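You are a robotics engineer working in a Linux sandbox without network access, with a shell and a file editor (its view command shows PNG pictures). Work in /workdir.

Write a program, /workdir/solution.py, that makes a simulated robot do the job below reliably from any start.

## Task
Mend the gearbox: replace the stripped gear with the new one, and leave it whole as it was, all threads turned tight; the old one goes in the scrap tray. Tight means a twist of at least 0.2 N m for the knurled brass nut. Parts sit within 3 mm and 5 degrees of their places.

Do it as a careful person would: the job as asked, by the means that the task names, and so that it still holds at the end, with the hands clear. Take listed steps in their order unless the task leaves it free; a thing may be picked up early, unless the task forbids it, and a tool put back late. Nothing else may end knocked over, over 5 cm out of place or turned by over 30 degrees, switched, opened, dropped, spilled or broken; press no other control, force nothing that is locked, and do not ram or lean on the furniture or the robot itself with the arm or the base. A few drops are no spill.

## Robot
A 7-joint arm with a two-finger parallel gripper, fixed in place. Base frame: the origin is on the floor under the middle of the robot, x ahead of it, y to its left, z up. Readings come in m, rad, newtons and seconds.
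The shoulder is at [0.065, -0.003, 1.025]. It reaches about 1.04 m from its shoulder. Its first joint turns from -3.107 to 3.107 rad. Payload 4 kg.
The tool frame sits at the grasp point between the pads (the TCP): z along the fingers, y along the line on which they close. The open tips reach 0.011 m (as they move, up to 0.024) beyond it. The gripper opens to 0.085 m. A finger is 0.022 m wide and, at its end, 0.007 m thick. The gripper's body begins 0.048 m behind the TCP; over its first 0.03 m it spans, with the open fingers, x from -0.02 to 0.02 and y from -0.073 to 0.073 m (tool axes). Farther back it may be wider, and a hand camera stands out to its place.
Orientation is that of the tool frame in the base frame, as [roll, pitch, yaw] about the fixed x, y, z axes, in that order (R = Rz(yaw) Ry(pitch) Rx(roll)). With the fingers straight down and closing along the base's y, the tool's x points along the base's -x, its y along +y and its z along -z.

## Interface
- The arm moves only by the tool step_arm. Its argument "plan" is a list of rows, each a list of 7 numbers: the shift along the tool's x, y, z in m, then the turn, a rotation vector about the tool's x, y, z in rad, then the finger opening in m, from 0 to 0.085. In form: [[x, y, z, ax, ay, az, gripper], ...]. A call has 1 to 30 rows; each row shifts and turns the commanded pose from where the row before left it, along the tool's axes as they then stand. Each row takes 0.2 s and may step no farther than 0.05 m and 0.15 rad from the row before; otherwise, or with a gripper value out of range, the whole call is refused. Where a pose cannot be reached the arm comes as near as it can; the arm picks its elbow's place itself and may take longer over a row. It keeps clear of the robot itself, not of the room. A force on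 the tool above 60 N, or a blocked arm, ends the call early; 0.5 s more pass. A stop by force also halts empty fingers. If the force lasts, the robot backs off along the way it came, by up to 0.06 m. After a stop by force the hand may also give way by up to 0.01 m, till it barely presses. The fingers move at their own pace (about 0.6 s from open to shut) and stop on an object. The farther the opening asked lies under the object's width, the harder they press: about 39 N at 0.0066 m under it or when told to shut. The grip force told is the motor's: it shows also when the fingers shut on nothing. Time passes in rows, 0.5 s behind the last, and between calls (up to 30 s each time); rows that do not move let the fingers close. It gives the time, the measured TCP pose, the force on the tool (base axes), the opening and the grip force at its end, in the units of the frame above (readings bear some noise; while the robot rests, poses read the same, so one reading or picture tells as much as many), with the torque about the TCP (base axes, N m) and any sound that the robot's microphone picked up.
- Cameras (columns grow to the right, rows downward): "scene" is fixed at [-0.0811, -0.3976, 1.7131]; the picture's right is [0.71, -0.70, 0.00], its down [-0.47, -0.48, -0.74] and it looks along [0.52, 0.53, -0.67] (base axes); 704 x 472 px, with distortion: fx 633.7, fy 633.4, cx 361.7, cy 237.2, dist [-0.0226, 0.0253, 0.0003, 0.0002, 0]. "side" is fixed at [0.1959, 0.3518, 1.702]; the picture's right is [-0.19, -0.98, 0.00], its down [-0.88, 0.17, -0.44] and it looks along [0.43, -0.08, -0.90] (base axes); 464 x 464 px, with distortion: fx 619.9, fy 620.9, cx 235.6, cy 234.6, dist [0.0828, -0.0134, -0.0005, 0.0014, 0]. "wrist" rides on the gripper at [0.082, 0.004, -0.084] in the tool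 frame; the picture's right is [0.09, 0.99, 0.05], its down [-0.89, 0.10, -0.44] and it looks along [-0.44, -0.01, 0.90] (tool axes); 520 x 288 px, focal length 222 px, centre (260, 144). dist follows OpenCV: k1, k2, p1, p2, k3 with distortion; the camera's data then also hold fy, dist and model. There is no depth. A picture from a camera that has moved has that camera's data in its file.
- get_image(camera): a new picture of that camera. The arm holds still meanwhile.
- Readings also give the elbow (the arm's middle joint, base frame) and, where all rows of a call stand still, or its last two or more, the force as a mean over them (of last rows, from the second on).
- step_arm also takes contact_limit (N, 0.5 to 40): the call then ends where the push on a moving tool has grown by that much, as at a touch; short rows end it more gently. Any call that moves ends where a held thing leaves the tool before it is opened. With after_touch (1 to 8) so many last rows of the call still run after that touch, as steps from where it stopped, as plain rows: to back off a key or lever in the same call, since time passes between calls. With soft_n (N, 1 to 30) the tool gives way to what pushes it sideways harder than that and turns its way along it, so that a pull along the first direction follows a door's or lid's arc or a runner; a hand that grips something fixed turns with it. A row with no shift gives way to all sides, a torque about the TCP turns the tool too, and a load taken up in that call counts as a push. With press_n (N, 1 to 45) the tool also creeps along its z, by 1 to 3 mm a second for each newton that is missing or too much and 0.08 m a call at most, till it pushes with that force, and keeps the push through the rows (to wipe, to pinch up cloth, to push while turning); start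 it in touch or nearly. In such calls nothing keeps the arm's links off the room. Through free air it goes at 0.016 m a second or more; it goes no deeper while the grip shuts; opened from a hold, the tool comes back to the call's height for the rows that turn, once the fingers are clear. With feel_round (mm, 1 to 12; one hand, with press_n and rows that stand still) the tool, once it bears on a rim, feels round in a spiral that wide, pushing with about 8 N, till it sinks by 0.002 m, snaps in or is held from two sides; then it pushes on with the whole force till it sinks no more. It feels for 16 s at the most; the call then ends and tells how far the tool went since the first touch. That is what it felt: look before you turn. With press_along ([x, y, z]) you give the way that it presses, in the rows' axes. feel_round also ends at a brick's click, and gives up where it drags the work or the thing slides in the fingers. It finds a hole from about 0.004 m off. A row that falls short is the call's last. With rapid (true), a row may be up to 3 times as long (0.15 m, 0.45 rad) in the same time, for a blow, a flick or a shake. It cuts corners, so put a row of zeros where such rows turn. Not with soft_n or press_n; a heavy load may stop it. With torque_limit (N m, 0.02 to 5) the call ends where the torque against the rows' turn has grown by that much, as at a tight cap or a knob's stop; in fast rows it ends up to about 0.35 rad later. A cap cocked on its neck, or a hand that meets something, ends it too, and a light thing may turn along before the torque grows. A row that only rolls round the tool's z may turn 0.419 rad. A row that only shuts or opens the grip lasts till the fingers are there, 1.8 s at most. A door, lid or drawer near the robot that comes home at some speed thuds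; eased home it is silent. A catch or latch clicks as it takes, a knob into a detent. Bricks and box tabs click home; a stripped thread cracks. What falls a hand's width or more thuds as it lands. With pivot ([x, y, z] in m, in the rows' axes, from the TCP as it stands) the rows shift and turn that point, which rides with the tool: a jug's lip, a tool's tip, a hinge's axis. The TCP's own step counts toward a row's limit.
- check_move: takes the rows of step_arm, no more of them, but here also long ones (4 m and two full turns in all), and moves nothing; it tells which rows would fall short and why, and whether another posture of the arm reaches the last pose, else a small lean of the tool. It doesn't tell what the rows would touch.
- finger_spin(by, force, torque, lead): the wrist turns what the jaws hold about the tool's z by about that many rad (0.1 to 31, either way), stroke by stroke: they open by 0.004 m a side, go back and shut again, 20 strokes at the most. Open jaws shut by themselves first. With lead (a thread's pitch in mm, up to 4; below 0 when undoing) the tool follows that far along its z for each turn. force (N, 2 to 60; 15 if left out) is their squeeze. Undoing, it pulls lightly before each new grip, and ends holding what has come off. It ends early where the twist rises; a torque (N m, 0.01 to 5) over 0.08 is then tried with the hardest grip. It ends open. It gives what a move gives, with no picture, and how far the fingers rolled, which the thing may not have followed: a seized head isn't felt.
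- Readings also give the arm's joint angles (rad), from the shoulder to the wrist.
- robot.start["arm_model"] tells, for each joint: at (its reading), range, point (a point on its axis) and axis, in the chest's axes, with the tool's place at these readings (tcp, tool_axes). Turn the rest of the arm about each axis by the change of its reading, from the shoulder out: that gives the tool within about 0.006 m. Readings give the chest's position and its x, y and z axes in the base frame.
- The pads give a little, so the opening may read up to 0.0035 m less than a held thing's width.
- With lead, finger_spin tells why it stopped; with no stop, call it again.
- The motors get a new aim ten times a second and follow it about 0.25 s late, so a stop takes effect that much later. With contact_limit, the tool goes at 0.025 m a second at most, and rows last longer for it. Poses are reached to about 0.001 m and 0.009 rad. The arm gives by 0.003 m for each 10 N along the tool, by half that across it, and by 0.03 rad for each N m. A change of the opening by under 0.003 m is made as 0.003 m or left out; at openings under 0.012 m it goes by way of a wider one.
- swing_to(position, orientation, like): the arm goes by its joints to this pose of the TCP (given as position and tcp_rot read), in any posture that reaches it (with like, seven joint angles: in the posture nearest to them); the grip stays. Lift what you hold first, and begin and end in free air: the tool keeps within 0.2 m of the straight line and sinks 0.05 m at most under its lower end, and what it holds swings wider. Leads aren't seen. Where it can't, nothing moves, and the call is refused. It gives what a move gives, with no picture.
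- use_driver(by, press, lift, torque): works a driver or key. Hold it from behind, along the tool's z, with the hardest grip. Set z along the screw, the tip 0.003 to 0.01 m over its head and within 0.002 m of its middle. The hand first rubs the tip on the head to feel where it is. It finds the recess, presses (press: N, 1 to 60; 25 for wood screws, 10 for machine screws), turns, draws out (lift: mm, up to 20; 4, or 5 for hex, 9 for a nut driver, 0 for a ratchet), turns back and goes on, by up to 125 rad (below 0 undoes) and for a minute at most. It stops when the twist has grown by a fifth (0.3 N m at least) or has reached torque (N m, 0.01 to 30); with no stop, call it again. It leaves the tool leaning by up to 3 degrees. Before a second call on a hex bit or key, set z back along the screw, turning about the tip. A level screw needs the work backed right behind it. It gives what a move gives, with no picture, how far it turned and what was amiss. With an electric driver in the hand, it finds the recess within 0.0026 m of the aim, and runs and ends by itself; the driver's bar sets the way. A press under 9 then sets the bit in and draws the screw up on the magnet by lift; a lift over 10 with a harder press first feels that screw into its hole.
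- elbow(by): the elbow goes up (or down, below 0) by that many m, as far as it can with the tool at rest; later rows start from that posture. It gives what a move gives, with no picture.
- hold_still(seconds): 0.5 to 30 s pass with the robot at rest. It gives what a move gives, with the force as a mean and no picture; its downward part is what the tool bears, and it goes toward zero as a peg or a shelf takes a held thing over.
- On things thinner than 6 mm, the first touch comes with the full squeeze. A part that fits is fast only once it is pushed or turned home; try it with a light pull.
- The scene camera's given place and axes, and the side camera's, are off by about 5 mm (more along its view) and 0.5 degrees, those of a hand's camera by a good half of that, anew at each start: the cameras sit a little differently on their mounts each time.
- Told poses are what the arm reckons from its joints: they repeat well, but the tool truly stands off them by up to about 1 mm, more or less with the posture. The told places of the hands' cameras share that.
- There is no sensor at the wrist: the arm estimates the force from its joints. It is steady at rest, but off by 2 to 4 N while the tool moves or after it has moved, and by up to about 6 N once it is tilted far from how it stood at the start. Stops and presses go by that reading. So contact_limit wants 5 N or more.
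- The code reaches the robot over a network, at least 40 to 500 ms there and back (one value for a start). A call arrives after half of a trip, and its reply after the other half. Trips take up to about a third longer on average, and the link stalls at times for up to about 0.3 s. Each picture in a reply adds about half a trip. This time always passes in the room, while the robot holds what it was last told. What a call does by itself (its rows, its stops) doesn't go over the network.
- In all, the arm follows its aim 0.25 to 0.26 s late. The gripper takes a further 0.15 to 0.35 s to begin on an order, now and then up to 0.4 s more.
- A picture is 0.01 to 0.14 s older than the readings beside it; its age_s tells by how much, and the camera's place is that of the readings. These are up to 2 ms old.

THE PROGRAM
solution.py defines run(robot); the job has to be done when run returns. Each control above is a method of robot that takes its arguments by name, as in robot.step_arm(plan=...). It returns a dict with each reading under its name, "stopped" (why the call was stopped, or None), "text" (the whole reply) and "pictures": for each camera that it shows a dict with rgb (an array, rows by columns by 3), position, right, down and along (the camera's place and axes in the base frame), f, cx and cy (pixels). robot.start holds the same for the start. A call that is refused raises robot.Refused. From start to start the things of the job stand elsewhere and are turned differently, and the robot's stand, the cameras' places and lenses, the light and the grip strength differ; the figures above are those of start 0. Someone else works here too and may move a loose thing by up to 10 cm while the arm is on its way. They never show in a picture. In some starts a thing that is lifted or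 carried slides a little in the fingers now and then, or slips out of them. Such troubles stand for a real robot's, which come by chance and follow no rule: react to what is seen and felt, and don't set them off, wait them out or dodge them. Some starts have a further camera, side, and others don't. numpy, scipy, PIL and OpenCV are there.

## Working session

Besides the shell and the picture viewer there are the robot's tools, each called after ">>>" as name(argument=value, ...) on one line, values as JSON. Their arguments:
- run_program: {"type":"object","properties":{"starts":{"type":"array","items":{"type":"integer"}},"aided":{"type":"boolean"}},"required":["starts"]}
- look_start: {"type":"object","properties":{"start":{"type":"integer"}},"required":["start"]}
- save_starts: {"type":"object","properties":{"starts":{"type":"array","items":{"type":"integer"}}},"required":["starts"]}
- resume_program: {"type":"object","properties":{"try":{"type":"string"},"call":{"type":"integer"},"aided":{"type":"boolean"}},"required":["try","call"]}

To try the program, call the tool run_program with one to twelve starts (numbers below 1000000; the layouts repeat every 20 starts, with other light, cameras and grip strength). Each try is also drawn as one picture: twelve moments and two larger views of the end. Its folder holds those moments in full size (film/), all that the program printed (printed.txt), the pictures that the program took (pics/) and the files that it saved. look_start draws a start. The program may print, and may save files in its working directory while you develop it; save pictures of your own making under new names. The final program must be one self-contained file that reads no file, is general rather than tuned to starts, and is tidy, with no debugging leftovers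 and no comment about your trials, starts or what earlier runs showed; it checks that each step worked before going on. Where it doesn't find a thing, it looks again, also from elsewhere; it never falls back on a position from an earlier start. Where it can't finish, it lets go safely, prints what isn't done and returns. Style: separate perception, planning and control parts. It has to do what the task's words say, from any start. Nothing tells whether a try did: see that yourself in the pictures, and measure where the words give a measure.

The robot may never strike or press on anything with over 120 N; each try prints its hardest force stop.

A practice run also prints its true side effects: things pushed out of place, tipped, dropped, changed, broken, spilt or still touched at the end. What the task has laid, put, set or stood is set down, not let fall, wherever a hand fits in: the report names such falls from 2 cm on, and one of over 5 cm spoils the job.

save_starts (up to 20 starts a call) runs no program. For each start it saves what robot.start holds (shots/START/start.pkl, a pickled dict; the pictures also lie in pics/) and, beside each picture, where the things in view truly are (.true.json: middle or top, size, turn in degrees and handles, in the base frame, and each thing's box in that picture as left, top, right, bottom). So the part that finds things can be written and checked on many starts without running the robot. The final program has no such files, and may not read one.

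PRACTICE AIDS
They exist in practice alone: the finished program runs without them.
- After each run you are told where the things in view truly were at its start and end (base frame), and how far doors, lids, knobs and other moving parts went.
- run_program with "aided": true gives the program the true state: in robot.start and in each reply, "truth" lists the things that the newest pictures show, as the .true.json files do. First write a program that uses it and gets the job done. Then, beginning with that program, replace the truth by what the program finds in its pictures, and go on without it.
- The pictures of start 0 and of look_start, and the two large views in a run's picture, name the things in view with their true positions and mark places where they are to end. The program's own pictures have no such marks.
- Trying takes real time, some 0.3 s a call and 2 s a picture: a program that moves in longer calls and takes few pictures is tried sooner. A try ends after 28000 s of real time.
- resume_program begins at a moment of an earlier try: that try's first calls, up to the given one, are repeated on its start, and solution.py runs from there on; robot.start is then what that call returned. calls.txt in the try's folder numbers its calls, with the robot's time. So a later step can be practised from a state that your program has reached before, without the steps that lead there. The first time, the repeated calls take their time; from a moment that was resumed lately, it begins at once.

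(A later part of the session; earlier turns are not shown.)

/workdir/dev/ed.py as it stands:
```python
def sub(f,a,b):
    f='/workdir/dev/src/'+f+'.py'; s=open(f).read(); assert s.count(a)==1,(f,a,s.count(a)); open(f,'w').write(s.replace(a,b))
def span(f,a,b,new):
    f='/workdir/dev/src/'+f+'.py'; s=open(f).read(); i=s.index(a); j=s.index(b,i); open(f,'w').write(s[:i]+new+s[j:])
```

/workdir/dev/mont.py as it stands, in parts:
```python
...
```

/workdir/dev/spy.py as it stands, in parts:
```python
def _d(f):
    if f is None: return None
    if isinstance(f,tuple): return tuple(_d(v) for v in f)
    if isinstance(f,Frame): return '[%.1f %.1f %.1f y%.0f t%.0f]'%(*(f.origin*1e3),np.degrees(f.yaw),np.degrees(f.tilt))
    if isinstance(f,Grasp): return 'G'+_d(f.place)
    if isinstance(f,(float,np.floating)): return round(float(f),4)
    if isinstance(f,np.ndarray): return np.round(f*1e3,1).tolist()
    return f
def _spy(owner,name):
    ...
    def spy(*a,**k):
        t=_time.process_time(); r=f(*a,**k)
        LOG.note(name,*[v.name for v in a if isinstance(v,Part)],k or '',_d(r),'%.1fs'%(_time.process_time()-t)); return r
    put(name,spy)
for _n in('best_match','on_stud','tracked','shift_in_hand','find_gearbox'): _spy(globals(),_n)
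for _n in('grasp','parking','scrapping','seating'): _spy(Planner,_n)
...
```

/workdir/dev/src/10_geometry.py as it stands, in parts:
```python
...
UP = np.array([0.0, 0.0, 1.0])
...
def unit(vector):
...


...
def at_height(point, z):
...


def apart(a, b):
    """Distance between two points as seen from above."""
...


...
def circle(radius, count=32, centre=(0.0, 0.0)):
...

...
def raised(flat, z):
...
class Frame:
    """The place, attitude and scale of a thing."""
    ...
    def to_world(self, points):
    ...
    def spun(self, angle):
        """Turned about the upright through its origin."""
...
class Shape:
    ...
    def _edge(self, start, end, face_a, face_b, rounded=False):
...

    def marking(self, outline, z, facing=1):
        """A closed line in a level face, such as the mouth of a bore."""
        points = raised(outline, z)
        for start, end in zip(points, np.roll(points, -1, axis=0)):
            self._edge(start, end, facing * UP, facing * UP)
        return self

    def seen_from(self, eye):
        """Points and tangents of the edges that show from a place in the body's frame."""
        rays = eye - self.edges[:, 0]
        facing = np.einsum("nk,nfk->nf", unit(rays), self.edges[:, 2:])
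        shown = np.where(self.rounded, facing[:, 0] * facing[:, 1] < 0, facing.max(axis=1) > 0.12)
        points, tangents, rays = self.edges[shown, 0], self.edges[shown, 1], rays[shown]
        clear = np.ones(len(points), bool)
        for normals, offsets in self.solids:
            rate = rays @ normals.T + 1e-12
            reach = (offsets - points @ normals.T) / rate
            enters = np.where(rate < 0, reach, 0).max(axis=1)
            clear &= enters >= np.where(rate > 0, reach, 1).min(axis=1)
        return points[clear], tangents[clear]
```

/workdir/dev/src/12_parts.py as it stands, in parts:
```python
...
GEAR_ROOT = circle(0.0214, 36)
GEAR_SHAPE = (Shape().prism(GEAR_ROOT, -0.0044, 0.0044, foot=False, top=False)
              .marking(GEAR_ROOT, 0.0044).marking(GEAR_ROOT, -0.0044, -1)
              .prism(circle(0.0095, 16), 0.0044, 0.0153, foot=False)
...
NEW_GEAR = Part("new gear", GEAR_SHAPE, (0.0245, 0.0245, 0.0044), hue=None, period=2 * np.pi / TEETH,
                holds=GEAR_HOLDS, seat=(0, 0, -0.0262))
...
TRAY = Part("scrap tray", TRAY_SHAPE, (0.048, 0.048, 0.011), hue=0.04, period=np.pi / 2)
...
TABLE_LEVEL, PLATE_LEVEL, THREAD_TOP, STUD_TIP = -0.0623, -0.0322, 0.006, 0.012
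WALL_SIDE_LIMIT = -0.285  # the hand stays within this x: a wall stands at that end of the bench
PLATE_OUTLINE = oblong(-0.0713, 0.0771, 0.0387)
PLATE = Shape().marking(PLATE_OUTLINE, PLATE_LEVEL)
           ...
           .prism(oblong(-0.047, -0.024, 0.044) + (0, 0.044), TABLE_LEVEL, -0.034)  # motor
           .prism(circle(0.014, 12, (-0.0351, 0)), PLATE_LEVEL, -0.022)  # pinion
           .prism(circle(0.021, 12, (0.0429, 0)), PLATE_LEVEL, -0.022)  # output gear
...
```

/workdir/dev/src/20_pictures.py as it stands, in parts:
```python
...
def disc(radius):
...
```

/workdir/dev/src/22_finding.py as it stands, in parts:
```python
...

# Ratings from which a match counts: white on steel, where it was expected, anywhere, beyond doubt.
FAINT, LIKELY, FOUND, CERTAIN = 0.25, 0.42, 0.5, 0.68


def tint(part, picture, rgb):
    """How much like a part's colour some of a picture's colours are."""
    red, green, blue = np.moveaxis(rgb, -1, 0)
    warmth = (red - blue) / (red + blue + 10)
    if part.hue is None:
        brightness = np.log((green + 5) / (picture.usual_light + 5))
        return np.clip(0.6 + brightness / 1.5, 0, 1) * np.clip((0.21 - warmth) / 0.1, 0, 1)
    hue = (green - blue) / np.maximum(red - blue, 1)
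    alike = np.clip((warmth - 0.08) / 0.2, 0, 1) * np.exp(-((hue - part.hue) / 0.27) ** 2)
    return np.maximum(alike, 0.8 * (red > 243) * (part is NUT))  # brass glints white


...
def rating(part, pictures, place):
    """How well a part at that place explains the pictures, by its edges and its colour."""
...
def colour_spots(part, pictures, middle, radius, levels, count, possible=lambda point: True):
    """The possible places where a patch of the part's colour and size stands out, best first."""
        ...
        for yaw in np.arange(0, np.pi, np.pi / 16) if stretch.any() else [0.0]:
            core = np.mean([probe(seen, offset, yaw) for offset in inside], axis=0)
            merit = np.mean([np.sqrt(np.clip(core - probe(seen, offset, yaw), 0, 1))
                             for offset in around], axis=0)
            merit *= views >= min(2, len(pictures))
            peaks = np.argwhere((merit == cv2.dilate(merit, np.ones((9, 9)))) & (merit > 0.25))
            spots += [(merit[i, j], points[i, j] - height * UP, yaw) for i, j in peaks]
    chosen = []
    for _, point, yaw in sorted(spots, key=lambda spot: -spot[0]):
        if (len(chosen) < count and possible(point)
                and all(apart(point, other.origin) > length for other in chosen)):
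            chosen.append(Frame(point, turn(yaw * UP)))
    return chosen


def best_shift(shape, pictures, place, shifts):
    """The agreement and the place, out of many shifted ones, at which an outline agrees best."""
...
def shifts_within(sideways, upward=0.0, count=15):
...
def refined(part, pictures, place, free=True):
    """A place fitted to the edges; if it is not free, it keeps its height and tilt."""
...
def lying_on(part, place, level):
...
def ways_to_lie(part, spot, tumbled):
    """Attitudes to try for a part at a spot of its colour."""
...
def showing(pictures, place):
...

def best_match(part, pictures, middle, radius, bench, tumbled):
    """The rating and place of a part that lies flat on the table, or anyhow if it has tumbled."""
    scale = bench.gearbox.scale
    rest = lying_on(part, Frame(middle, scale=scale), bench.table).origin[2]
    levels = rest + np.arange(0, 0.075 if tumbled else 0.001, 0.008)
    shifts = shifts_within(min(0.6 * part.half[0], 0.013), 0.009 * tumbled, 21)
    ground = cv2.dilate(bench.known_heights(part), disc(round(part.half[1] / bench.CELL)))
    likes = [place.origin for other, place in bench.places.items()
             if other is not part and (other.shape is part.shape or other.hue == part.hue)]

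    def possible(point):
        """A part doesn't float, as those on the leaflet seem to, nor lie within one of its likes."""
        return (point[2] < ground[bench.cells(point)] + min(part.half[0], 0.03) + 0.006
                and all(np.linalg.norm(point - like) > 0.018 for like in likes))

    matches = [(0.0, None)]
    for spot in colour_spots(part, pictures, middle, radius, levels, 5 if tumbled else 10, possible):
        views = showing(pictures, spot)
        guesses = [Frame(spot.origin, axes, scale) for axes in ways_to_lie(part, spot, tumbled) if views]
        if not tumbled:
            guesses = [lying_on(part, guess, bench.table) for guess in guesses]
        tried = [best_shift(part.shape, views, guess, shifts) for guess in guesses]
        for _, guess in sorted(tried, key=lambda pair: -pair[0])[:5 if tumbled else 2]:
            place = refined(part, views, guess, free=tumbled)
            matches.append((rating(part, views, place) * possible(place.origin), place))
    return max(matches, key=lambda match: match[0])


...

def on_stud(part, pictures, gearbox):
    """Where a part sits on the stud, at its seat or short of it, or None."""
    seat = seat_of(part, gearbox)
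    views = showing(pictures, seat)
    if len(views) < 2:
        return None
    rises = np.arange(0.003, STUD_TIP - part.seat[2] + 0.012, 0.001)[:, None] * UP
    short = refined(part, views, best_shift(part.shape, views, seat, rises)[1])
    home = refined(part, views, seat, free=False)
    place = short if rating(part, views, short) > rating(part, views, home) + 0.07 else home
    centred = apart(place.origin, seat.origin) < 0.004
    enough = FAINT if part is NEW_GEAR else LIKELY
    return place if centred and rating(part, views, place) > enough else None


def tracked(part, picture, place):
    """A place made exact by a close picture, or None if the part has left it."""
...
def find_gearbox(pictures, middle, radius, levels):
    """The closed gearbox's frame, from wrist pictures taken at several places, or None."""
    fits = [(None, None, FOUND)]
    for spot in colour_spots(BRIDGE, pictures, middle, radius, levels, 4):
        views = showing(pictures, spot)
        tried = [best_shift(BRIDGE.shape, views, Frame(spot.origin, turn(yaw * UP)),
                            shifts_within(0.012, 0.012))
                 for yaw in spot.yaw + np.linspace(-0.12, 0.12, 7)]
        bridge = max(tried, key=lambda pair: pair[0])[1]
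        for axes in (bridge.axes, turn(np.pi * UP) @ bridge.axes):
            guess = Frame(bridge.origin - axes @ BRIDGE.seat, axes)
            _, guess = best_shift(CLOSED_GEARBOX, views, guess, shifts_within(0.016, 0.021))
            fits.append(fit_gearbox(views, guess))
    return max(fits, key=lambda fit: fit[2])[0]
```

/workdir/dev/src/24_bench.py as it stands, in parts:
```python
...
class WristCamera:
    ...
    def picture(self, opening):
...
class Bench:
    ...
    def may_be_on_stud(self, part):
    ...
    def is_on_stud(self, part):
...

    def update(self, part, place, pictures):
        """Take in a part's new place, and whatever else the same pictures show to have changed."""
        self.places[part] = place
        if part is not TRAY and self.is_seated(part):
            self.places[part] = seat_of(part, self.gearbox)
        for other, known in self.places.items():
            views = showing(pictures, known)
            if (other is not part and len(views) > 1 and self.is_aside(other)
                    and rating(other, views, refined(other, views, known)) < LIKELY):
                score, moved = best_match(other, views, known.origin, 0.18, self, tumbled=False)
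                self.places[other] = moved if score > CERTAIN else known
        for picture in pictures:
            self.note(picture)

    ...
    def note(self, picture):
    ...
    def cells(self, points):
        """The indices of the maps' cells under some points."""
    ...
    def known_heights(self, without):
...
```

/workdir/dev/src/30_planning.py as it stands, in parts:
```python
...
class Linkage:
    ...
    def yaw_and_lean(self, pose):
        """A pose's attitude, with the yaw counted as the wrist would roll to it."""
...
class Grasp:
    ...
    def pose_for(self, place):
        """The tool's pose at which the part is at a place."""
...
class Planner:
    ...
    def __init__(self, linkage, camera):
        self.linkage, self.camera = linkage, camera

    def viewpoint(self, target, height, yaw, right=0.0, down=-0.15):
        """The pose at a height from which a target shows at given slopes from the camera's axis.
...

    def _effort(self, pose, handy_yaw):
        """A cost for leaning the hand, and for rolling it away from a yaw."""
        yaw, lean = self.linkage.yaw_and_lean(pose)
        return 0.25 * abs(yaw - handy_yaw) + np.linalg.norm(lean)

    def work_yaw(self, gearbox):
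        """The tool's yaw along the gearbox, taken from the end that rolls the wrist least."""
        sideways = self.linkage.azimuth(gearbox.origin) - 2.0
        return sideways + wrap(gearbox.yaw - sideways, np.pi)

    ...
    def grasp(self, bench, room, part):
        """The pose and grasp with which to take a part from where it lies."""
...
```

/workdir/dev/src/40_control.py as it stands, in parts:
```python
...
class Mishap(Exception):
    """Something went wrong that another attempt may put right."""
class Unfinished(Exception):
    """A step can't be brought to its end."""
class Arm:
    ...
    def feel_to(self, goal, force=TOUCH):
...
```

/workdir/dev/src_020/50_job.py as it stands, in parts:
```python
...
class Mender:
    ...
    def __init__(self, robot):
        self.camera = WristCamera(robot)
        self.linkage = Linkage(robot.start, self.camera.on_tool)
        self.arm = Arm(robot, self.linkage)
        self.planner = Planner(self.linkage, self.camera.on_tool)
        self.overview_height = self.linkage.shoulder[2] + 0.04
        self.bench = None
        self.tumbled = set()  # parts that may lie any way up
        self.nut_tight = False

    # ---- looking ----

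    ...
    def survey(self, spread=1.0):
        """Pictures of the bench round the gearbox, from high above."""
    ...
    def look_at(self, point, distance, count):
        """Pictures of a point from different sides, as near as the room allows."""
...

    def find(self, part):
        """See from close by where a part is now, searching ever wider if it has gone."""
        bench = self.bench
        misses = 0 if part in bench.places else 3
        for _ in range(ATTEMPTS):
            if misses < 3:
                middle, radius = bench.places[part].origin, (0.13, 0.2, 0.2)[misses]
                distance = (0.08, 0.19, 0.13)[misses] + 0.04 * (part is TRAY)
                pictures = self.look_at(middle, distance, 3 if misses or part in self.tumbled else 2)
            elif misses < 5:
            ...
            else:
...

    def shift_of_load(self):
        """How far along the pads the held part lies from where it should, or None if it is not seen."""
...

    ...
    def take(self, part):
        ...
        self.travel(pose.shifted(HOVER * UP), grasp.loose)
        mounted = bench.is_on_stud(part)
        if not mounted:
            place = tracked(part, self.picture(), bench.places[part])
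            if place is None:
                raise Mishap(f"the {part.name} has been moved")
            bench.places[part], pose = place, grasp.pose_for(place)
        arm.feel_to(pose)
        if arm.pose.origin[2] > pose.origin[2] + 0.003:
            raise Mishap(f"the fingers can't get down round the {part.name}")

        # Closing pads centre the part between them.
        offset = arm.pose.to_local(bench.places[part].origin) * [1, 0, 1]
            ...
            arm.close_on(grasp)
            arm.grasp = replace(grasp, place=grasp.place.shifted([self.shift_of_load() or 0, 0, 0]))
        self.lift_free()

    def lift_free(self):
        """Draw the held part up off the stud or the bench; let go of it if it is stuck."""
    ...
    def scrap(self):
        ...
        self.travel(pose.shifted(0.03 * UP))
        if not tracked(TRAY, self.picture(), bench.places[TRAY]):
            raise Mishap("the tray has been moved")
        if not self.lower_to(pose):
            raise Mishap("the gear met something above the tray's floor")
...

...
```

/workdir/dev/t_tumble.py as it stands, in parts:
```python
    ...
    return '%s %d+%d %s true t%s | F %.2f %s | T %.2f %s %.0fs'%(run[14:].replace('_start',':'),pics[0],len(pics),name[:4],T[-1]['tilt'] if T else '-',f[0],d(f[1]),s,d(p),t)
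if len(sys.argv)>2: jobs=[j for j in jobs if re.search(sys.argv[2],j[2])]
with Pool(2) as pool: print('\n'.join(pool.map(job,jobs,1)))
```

View /workdir/view/a.png

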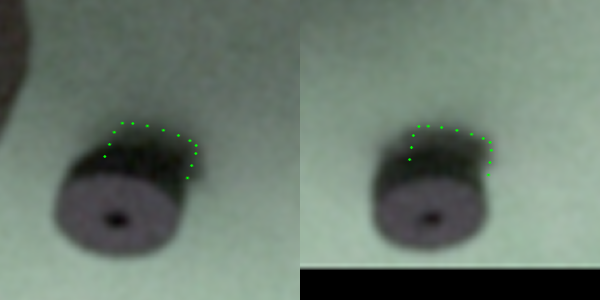

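```bash
cd /workdir/dev; python3 - <<'E'
from ed import *
span('10_geometry','    def marking','    def seen_from','''    def marking(self, outline, z, facing=1, bevel=0.0):
        """A closed line in a level face, such as a bore's mouth; with a bevel it shows edge-on too."""
        points = raised(outline, z)
        for start, end in zip(points, np.roll(points, -1, axis=0)):
            self._edge(start, end, facing * UP, unit(facing * UP + bevel * unit(at_height(start, 0))))
        return self

''')
sub('12_parts','.marking(GEAR_ROOT, 0.0044).marking(GEAR_ROOT, -0.0044, -1)','.marking(GEAR_ROOT, 0.0044, bevel=0.3).marking(GEAR_ROOT, -0.0044, -1, bevel=0.3)')
sub('12_parts','''PLATE_OUTLINE = ''','''PINION = (-0.0351, 0, -0.027)
PLATE_OUTLINE = ''')
sub('12_parts','''circle(0.014, 12, (-0.0351, 0)), PLATE_LEVEL, -0.022)  # pinion''','''circle(0.014, 12, PINION[:2]), PLATE_LEVEL, -0.022)''')
span('22_finding','def best_match','def on_stud','''def matches(part, pictures, middle, radius, bench, tumbled):
    """Ratings and places, best first, of a part that lies flat on the table, or anyhow if tumbled."""
    scale = bench.gearbox.scale
    rest = lying_on(part, Frame(middle, scale=scale), bench.table).origin[2]
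    levels = rest + np.arange(0, 0.075 if tumbled else 0.001, 0.008)
    shifts = shifts_within(min(0.6 * part.half[0], 0.013), 0.009 * tumbled, 21)
    possible = bench.test_of_places(part)
    found = [(0.0, None)]
    for spot in colour_spots(part, pictures, middle, radius, levels, 5 if tumbled else 10, possible):
        views = showing(pictures, spot)
        guesses = [Frame(spot.origin, axes, scale) for axes in ways_to_lie(part, spot, tumbled) if views]
        if not tumbled:
            guesses = [lying_on(part, guess, bench.table) for guess in guesses]
        tried = best_first(best_shift(part.shape, views, guess, shifts) for guess in guesses)
        for _, guess in tried[:5 if tumbled else 2]:
            if tumbled:
                guess = best_first(best_shift(part.shape, views, guess.spun(angle), shifts)
                                   for angle in np.linspace(-0.006, 0.006, 5) / part.half[0])[0][1]
            place = refined(part, views, guess, free=tumbled)
            found.append((rating(part, views, place) * possible(place.origin), place))
    return best_first(found)


def locate(part, pictures, middle, radius, bench, fallen=False):
    """Where a part lies within a radius, or None."""
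    score, place = matches(part, pictures, middle, radius, bench, tumbled=False)[0]
    if part is not TRAY and (fallen or score < CERTAIN):
        other_score, other = matches(part, pictures, middle, radius, bench, tumbled=True)[0]
        if other_score > score + 0.06:
            score, place = other_score, other
    return place if score > FOUND else None


def worth_a_look(part, pictures, middle, radius, bench):
    """The two points, at most, where pictures from afar best suggest that a part lies."""
    found = [match for tumbled in {False, part is not TRAY}
             for match in matches(part, pictures, middle, radius, bench, tumbled)]
    points = []
    for score, place in best_first(found):
        if score > FAINT and all(apart(place.origin, point) > 0.05 for point in points):
            points.append(place.origin)
    return points[:2]


''')
sub('22_finding','''def tint(part''','''def best_first(rated):
    """Tuples that begin with a rating, sorted by it."""
    return sorted(rated, key=lambda entry: -entry[0])


def tint(part''')
sub('22_finding','sorted(spots, key=lambda spot: -spot[0])','best_first(spots)')
sub('22_finding','max(tried, key=lambda pair: pair[0])[1]','best_first(tried)[0][1]')
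sub('22_finding','FAINT, LIKELY, FOUND, CERTAIN = 0.25,','FAINT, LIKELY, FOUND, CERTAIN = 0.28,')
sub('22_finding','a match counts: white on steel, where','a match counts: as a hint, where')
sub('22_finding','enough = FAINT if part is NEW_GEAR else LIKELY','enough = LIKELY / 2 if part is NEW_GEAR else LIKELY  # white hardly shows on bright steel')
sub('24_bench','best_match(other, views, known.origin, 0.18, self, tumbled=False)','matches(other, views, known.origin, 0.18, self, tumbled=False)[0]')
sub('24_bench','''    def update(self''','''    def test_of_places(self, part):
        """A test of whether a part's middle can be at a point.

        It doesn't float, as the parts printed on the leaflet do, nor lie within a thing of its looks.
        """
        ground = cv2.dilate(self.known_heights(part), disc(round(part.half[1] / self.CELL)))
        highest = ground + min(part.half[0], 0.03) + 0.006
        likes = [place.origin for other, place in self.places.items()
                 if other is not part and (other.shape is part.shape or other.hue == part.hue)]
        likes.append(self.gearbox.to_world(PINION))
        return lambda point: (point[2] < highest[self.cells(point)]
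                              and np.linalg.norm(likes - point, axis=1).min() > 0.016)

    def update(self''')
span('50_job','    def find(self','    def shift_of_load','''    def leads(self, part):
        """Where a part may be: at its last place, or else where ever wider looks suggest."""
        bench = self.bench
        if part in bench.places:
            yield bench.places[part].origin
            for distance in (0.19, 0.13):
                middle = bench.places[part].origin
                yield from worth_a_look(part, self.look_at(middle, distance, 3), middle, 0.2, bench)
        for spread in (0.85, 1.5):
            yield from worth_a_look(part, self.survey(spread), bench.gearbox.origin, 0.45, bench)

    def find(self, part):
        """See from close by where a part is now."""
        bench, fallen = self.bench, part in self.tumbled
        for lead in self.leads(part):
            for _ in range(3):
                pictures = self.look_at(lead, 0.12 if part is TRAY else 0.08, 3 if fallen else 2)
                place = on_stud(part, pictures, bench.gearbox) if bench.may_be_on_stud(part) else None
                place = place or locate(part, pictures, lead, 0.13, bench, fallen)
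                if place is None:
                    break
                bench.update(part, place, pictures)
                if apart(place.origin, lead) < 0.04:
                    return
                lead = place.origin
            fallen = True
        raise Unfinished(f"the {part.name} is nowhere to be seen")

''')
span('50_job','''        mounted = bench.is_on_stud(part)
''','''        # Closing pads''','''        mounted = bench.is_on_stud(part)
        if not mounted:
            self.track(part)
            pose = grasp.pose_for(bench.places[part])
        self.planner.doubted.append(pose)
        arm.feel_to(pose)
        if arm.pose.origin[2] > pose.origin[2] + 0.003:
            raise Mishap(f"the fingers can't get down round the {part.name}")

''')
sub('50_job','''or 0, 0, 0]))
        self.lift_free()
''','''or 0, 0, 0]))
        self.planner.doubted.pop()
        self.lift_free()
''')
sub('50_job','''    def shift_of_load(self):''','''    def track(self, part):
        """Take a last look at a part under the hand, to see that it is still there, and just where."""
        known = self.bench.places[part]
        place = tracked(part, self.picture(), known)
        if place is None and all(apart(known.origin, point) > 0.004 for point in self.missed_at):
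            self.missed_at.append(known.origin)
            raise Mishap(f"the {part.name} seems to have been moved")
        self.bench.places[part] = place or known

    def shift_of_load(self):''')
sub('50_job','''        if not tracked(TRAY, self.picture(), bench.places[TRAY]):
            raise Mishap("the tray has been moved")
''','''        self.track(TRAY)
''')
sub('50_job','''        self.nut_tight = False

''','''        self.missed_at = []  # a part that is found again at such a point is just hard to make out
        self.nut_tight = False

''')
sub('30_planning','''        self.linkage, self.camera = linkage, camera
''','''        self.linkage, self.camera = linkage, camera
        self.doubted = []  # poses at which the fingers got no hold
''')
span('30_planning','    def _effort','    def work_yaw','''    def _effort(self, pose, handy_yaw):
        """A cost for leaning the hand, for rolling it away from a yaw, and for repeating a failure."""
        yaw, lean = self.linkage.yaw_and_lean(pose)
        repeats = sum(apart(pose.origin, other.origin) < 0.01 and np.abs(pose.axes - other.axes).max() < 0.4
                      for other in self.doubted)
        return 0.25 * abs(yaw - handy_yaw) + np.linalg.norm(lean) + 0.5 * repeats

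''')
s=open('spy.py').read()
s=s.replace("'best_match'","'matches','worth_a_look'").replace("    if f is None: return None\n","    if f is None: return None\n    if isinstance(f,list): return _d(f[0]) if f and isinstance(f[0],tuple) else [_d(v) for v in f]\n").replace("k or '',_d(r)","k or ({'tumbled':a[-1]} if name=='matches' else ''),_d(r)").replace("LOG.note(name,","LOG.note({'matches':'best_match'}.get(name,name),")
open('spy.py','w').write(s)
open('src.py','a').write("def best_match(*a,**k): return matches(*a,**k)[0]\n")
s=open('t_tumble.py').read().replace("re.search(sys.argv[2],j[2])","re.search(sys.argv[2],'%s %d+ %s'%(j[0][14:].replace('_start',':'),j[3][0],j[2]))"); open('t_tumble.py','w').write(s)
E
cd ..; python3 dev/t_tumble.py '020*' ':22 (49|5.)|:61|:64 4|:66 (37|80)|:67 (36|60)|:65 (57|6.|75|8.)\+|:49 76|:60 4|:68 2[36]'
```

```text
020:22 49+3 new  true t- | F 0.23 [533. -62. 754.] t180 | T 0.45 [468.  86. 769.] t 88 12s
020:22 52+3 new  true t- | F 0.21 [478.  95. 754.] t  0 | T 0.51 [468.  86. 769.] t 89 15s
020:22 55+3 new  true t- | F 0.15 [500. 169. 754.] t180 | T 0.48 [468.  86. 769.] t 88 13s
020:22 58+9 new  true t- | F 0.20 [ 879. -152.  754.] t180 | T 0.31 [1024. -208.  742.] t 87 15s
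020:49 76+3 bras true t90 | F 0.30    7 t  0 | T 0.58    1 t 90 14s
020:60 46+3 new  true t24 | F 0.21   15 t  0 | T 0.36  235 t 63 11s
020:60 49+3 new  true t0 | F 0.37    1 t  0 | T 0.48  126 t 92 11s
020:61 28+3 stri true t90 | F 0.17   55 t180 | T 0.49  219 t 62 12s
020:61 31+3 stri true t90 | F 0.16   57 t180 | T 0.56    1 t 89 14s
020:61 34+3 stri true t90 | F 0.15   49 t  0 | T 0.42  217 t117 15s
020:61 37+9 stri true t90 | F 0.27  349 t  0 | T 0.50  630 t 40 29s
020:61 46+9 stri true t90 | F 0.18  331 t180 | T 0.61  645 t 37 26s
020:64 44+3 new  true t144 | F 0.20  102 t180 | T 0.77    1 t144 11s
020:64 47+3 new  true t144 | F 0.20    6 t180 | T 0.98    1 t144 11s
020:65 57+3 bras true t90 | F 0.16  164 t  0 | T 0.43  360 t141 16s
020:65 60+3 bras true t90 | F 0.17  179 t  0 | T 0.41  361 t138 14s
020:65 63+3 bras true t90 | F 0.16  141 t  0 | T 0.40  152 t 67 14s
020:65 66+9 bras true t90 | F 0.26  458 t180 | T 0.61  156 t121 22s
020:65 75+9 bras true t90 | F 0.31    4 t  0 | T 0.53  163 t126 19s
020:65 84+3 bras true t90 | F 0.43    5 t  0 | T 0.47    8 t 35 14s
020:65 88+3 bras true t90 | F 0.51    5 t  0 | T 0.51    5 t 37 13s
020:66 37+3 new  true t144 | F 0.14    4 t180 | T 0.81    2 t144 10s
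020:66 80+3 bras true t40 | F 0.32    1 t  0 | T 0.62    3 t 41 11s
020:67 36+2 new  true t0 | F 0.27  199 t180 | T 0.40  208 t142 9s
020:67 60+3 bras true t40 | F 0.32    3 t  0 | T 0.62    2 t 40 11s
020:68 23+3 bear true t180 | F 0.15 1082 t  0 | T 0.48 1022 t 76 30s
020:68 26+3 bear true t180 | F 0.24 1122 t  0 | T 0.43 1112 t 95 21s
```

```bash
cd /workdir && ls dev dev/src && wc -l dev/src/*.py && cat dev/build.sh && cat dev/src/10_geometry.py dev/src/12_parts.py
```

```text
dev:
aided.py
arm0.py
build.sh
cal.pkl
data.py
debug.py
ed.py
lg.sh
lib0.py
mont.py
pz.py
show.py
spy.py
src
src.py
src_015
src_020
t1.py
t_box.py
t_cal.py
t_col.py
t_dims.py
t_empty.py
t_find.py
t_find2.py
t_map.py
t_mask.py
t_plan.py
t_rect.py
t_seat.py
t_teeth.py
t_tray.py
t_tumble.py
t_wall.py
t_zoom.py
x_drift.py
x_drop.py
x_peek.py
x_unroll.py

dev/src:
10_geometry.py
12_parts.py
20_pictures.py
22_finding.py
24_bench.py
30_planning.py
40_control.py
50_job.py
  197 dev/src/10_geometry.py
  101 dev/src/12_parts.py
  152 dev/src/20_pictures.py
  280 dev/src/22_finding.py
  169 dev/src/24_bench.py
  316 dev/src/30_planning.py
  167 dev/src/40_control.py
  390 dev/src/50_job.py
 1772 total
#!/bin/sh
# build.sh [dev [extra files]]
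cd /workdir/dev
if [ "$1" = dev ]; then shift; cat src/*.py debug.py spy.py "$@" > ../solution.py; else cat src/*.py > ../solution.py; fi
python3 -c "exec(open('/workdir/solution.py').read())" && wc -l ../solution.py
"""Mend the gearbox: swap its stripped middle gear for the new one and close it up again.

The file has five parts: geometry, perception, planning, control and the job itself.
Lengths are in metres, angles in radians and places in the robot's base frame.
"""
from contextlib import suppress
from copy import copy
from dataclasses import dataclass, field, replace
from functools import lru_cache
from itertools import product

import cv2
import numpy as np
from scipy import ndimage
from scipy.spatial.transform import Rotation

# ======================================================================================
# Geometry: frames, and the shapes of the parts at unit scale
# ======================================================================================

UP = np.array([0.0, 0.0, 1.0])


def turn(rotation_vector):
    return cv2.Rodrigues(np.asarray(rotation_vector, float))[0]


def turn_between(start, end):
    """The rotation vector that takes one set of axes to another."""
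    return Rotation.from_matrix(end @ start.T).as_rotvec()


def wrap(angle, period=2 * np.pi):
    return (angle + period / 2) % period - period / 2


def unit(vector):
    return vector / np.maximum(np.linalg.norm(vector, axis=-1, keepdims=True), 1e-12)


def heading(angle):
    return np.array([np.cos(angle), np.sin(angle), 0.0])


def bearing(vector):
    return float(np.arctan2(vector[1], vector[0]))


def at_height(point, z):
    return np.array([point[0], point[1], z])


def apart(a, b):
    """Distance between two points as seen from above."""
    return float(np.hypot(a[0] - b[0], a[1] - b[1]))


def arc(start, end):
    """The shortest rotation vector that takes one direction to another."""
    axis = np.cross(start, end)
    return unit(axis) * np.arctan2(np.linalg.norm(axis), start @ end)


def circle(radius, count=32, centre=(0.0, 0.0)):
    angles = np.arange(count) * 2 * np.pi / count
    return np.column_stack([np.cos(angles), np.sin(angles)]) * radius + centre


def oblong(x0, x1, half_width):
    return np.array([[x0, -half_width], [x1, -half_width], [x1, half_width], [x0, half_width]])


def rounded_square(half_side, radius):
    corner = circle(radius, 8) @ turn(np.pi / 8 * UP)[:2, :2]
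    return corner + np.sign(corner) * (half_side - corner.max())


def raised(flat, z):
    return np.column_stack([flat, np.full(len(flat), z)])


def grid(*steps):
    return np.stack(np.meshgrid(*steps, indexing="ij"), axis=-1)


@dataclass(frozen=True)
class Frame:
    """The place, attitude and scale of a thing."""
    origin: np.ndarray
    axes: np.ndarray = field(default_factory=lambda: np.eye(3))
    scale: float = 1.0

    def to_world(self, points):
        return self.scale * np.asarray(points, float) @ self.axes.T + self.origin

    def to_local(self, points):
        return (np.asarray(points, float) - self.origin) @ self.axes / self.scale

    def nudged(self, change):
        """Shifted by change[:3] and turned about its origin by change[3:6]."""
        return Frame(self.origin + change[:3], turn(change[3:6]) @ self.axes, self.scale)

    def shifted(self, by):
        return replace(self, origin=self.origin + by)

    def spun(self, angle):
        """Turned about the upright through its origin."""
        return replace(self, axes=turn(angle * UP) @ self.axes)

    def raised_to(self, z):
        return replace(self, origin=at_height(self.origin, max(z, self.origin[2])))

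    def carrying(self, local):
        """Where a frame that is given in this one stands."""
        return Frame(self.origin + self.axes @ local.origin, self.axes @ local.axes, local.scale)

    def within(self, outer):
        """This frame as it is seen from another one."""
        return Frame((self.origin - outer.origin) @ outer.axes, outer.axes.T @ self.axes, self.scale)

    def way_to(self, end, step, angle):
        """Frames along the shortest way to another one, at most a step and an angle apart."""
        change = np.array([end.origin - self.origin, turn_between(self.axes, end.axes)])
        count = 1 + int(max(np.linalg.norm(change, axis=1) / [step, angle]))
        return [self.nudged(change.ravel() * (k + 1) / count) for k in range(count)]

    @property
    def inverse(self):
        return Frame(np.zeros(3)).within(self)

    @property
    def yaw(self):
        return bearing(self.axes[:, 0])

    @property
    def tilt(self):
        return float(np.arccos(np.clip(self.axes[2, 2], -1, 1)))


class Shape:
    """A body of upright convex prisms, kept as points along its edges."""

    def __init__(self, spacing=0.003):
        self.spacing = spacing
        self.edges = np.zeros((0, 4, 3))  # point, tangent and the normals of the two faces
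        self.rounded = np.zeros(0, bool)  # such an edge shows only as an outline
        self.solids = []  # each prism's planes
        self.hulls = []  # each prism's corners

    @property
    def corners(self):
        return np.vstack(self.hulls)

    def _edge(self, start, end, face_a, face_b, rounded=False):
        count = max(1, round(np.linalg.norm(end - start) / self.spacing))
        rows = [[start + (end - start) * (k + 0.5) / count, unit(end - start), face_a, face_b]
                for k in range(count)]
        self.edges = np.concatenate([self.edges, rows])
        self.rounded = np.concatenate([self.rounded, [rounded] * count])

    def prism(self, outline, z0, z1, foot=True, top=True):
        low, high = raised(outline, z0), raised(outline, z1)
        walls = unit(np.cross(np.roll(low, -1, axis=0) - low, UP))
        for k, wall in enumerate(walls):
            following = (k + 1) % len(walls)
            if top:
                self._edge(high[k], high[following], UP, wall)
                self._edge(low[k], high[k], walls[k - 1], wall, rounded=True)
            if foot:
                self._edge(low[k], low[following], -UP, wall)
        offsets = np.concatenate([np.sum(walls * low, axis=1), [z1, -z0]])
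        self.solids.append((np.vstack([walls, UP, -UP]), offsets - 1e-4))
        self.hulls.append(np.vstack([low, high]))
        return self

    def marking(self, outline, z, facing=1, bevel=0.0):
        """A closed line in a level face, such as a bore's mouth; with a bevel it shows edge-on too."""
        points = raised(outline, z)
        for start, end in zip(points, np.roll(points, -1, axis=0)):
            self._edge(start, end, facing * UP, unit(facing * UP + bevel * unit(at_height(start, 0))))
        return self

    def seen_from(self, eye):
        """Points and tangents of the edges that show from a place in the body's frame."""
        rays = eye - self.edges[:, 0]
        facing = np.einsum("nk,nfk->nf", unit(rays), self.edges[:, 2:])
        shown = np.where(self.rounded, facing[:, 0] * facing[:, 1] < 0, facing.max(axis=1) > 0.12)
        points, tangents, rays = self.edges[shown, 0], self.edges[shown, 1], rays[shown]
        clear = np.ones(len(points), bool)
        for normals, offsets in self.solids:
            rate = rays @ normals.T + 1e-12
            reach = (offsets - points @ normals.T) / rate
            enters = np.where(rate < 0, reach, 0).max(axis=1)
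            clear &= enters >= np.where(rate > 0, reach, 1).min(axis=1)
        return points[clear], tangents[clear]


@dataclass(frozen=True)
class Hold:
    """A place on a part's z axis where the pads can take it."""
    height: float
    width: float
    closing: int = None  # the part's axis along which the fingers close; None for any diameter
    floor: float = -np.inf  # the fingers have to stay above this height on the part


@dataclass(frozen=True, eq=False)
class Part:
    """A loose thing. Its frame sits in the middle of its main body."""
    name: str
    shape: Shape
    half: tuple  # half the main body's length, width and height
    hue: float  # from 0 for red to 1 for yellow; None for white
    period: float = 0.0  # the turn after which it looks the same; 0 if it is round
    holds: tuple = ()
    seat: tuple = None  # its place in the gearbox's frame


TEETH = 24  # a gear's x axis runs through a gap between two of them
GEAR_ROOT = circle(0.0214, 36)
GEAR_SHAPE = (Shape().prism(GEAR_ROOT, -0.0044, 0.0044, foot=False, top=False)
              .marking(GEAR_ROOT, 0.0044, bevel=0.3).marking(GEAR_ROOT, -0.0044, -1, bevel=0.3)
              .prism(circle(0.0095, 16), 0.0044, 0.0153, foot=False)
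              .marking(circle(0.005, 20), 0.0153).marking(circle(0.005, 20), -0.0044, -1))
GEAR_HOLDS = (Hold(0.010, 0.019, floor=0.0044), Hold(0.0, 0.048))
NUT_SHAPE = (Shape().prism(circle(0.01225), -0.0046, 0.0046)
             .prism(circle(0.006, 16), -0.0098, -0.0046, top=False)
             .marking(circle(0.0031, 16), 0.0046).marking(circle(0.0031, 16), -0.0098, -1))
BRIDGE_SHAPE = Shape(0.004).prism(oblong(-0.061, 0.061, 0.0105), -0.005, 0.005)
for hole, face in product((-0.0505, 0.0076, 0.0505), (1, -1)):
    BRIDGE_SHAPE.marking(circle(0.0034, 12, (hole, 0)), 0.005 * face, face)
TRAY_FLOOR = -0.007
TRAY_SHAPE = (Shape(0.005).marking(rounded_square(0.048, 0.011), 0.011)
              .marking(rounded_square(0.0445, 0.008), 0.011)
              .prism(oblong(-0.046, 0.046, 0.046), -0.011, TRAY_FLOOR, foot=False, top=False))
for quarter in range(4):
    TRAY_SHAPE.prism(oblong(0.044, 0.048, 0.046) @ turn(quarter * np.pi / 2 * UP)[:2, :2],
                     -0.011, 0.011, foot=False, top=False)

NEW_GEAR = Part("new gear", GEAR_SHAPE, (0.0245, 0.0245, 0.0044), hue=None, period=2 * np.pi / TEETH,
                holds=GEAR_HOLDS, seat=(0, 0, -0.0262))
OLD_GEAR = replace(NEW_GEAR, name="stripped gear", hue=0.66, period=0.0)
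NUT = Part("brass nut", NUT_SHAPE, (0.0125, 0.0125, 0.0046), hue=0.66,
           holds=(Hold(0.0, 0.0245),), seat=(0, 0, 0.0098))
BRIDGE = Part("bearing bridge", BRIDGE_SHAPE, (0.061, 0.0105, 0.005), hue=0.41, period=2 * np.pi,
              holds=(Hold(0.0, 0.021, closing=1), Hold(0.0, 0.010, closing=2)),
              seat=(-0.0076, 0, -0.005))
TRAY = Part("scrap tray", TRAY_SHAPE, (0.048, 0.048, 0.011), hue=0.04, period=np.pi / 2)

# The gearbox's frame sits on the stud, level with the bridge's top; x points to the output gear.
TABLE_LEVEL, PLATE_LEVEL, THREAD_TOP, STUD_TIP = -0.0623, -0.0322, 0.006, 0.012
WALL_SIDE_LIMIT = -0.285  # the hand stays within this x: a wall stands at that end of the bench
PINION = (-0.0351, 0, -0.027)
PLATE_OUTLINE = oblong(-0.0713, 0.0771, 0.0387)
PLATE = Shape().marking(PLATE_OUTLINE, PLATE_LEVEL)
CLOSED_GEARBOX = (Shape(0.007).marking(PLATE_OUTLINE, PLATE_LEVEL)
                  .prism(oblong(-0.0686, 0.0534, 0.0105), -0.010, 0)
                  .prism(circle(0.01225), 0.0058, 0.015)
                  .marking(circle(0.0034, 10, (0.0429, 0)), 0)
                  .marking(circle(0.0034, 10, (-0.0581, 0)), 0))
HOUSING = (Shape(1).prism(PLATE_OUTLINE, TABLE_LEVEL, PLATE_LEVEL)
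           .prism(oblong(-0.090, 0.096, 0.012), TABLE_LEVEL, -0.054)  # lugs
           .prism(oblong(-0.047, -0.024, 0.044) + (0, 0.044), TABLE_LEVEL, -0.034)  # motor
           .prism(circle(0.014, 12, PINION[:2]), PLATE_LEVEL, -0.022)
           .prism(circle(0.021, 12, (0.0429, 0)), PLATE_LEVEL, -0.022)  # output gear
           .prism(circle(0.009, 12, (0.0429, 0)), PLATE_LEVEL, -0.011)
           .prism(circle(0.004, 8, (0.0429, 0)), PLATE_LEVEL, 0)  # posts
           .prism(circle(0.005, 8, (-0.0581, 0)), PLATE_LEVEL, 0)
           .prism(circle(0.004, 8), PLATE_LEVEL, STUD_TIP))

FINGERS_DOWN = np.diag([-1.0, 1.0, -1.0])
WIDE_OPEN = 0.085
PAD_HALF_WIDTH = 0.011


def attitude(yaw, lean=(0, 0, 0)):
    """The tool's axes: fingers down, turned by yaw and then leant by a rotation vector."""
    return turn(lean) @ turn(yaw * UP) @ FINGERS_DOWN


def tip_reach(opening):
    """How far the fingertips stand beyond the TCP."""
    return 0.0241 - 0.0131 * (max(opening, 0) / WIDE_OPEN) ** 2.4


def finger_blocks(opening):
    """The fingers and their links in the tool's frame, as blocks of 2 x 2 x 2 corners."""
    tip, inner = tip_reach(opening), opening / 2
    sections = [(tip, PAD_HALF_WIDTH, inner, inner + 0.007),
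                (tip - 0.012, PAD_HALF_WIDTH, inner, inner + 0.009),
                (tip - 0.038, 0.012, inner, inner + 0.018),
                (tip - 0.045, 0.020, inner, inner + 0.031),
                (-0.075, 0.020, 0.005, 0.073)]
    return [np.array([[[(x, side * y, z) for x in (-half, half)] for y in span]
                      for z, half, *span in pair])
            for pair in zip(sections, sections[1:]) for side in (1, -1)]
```

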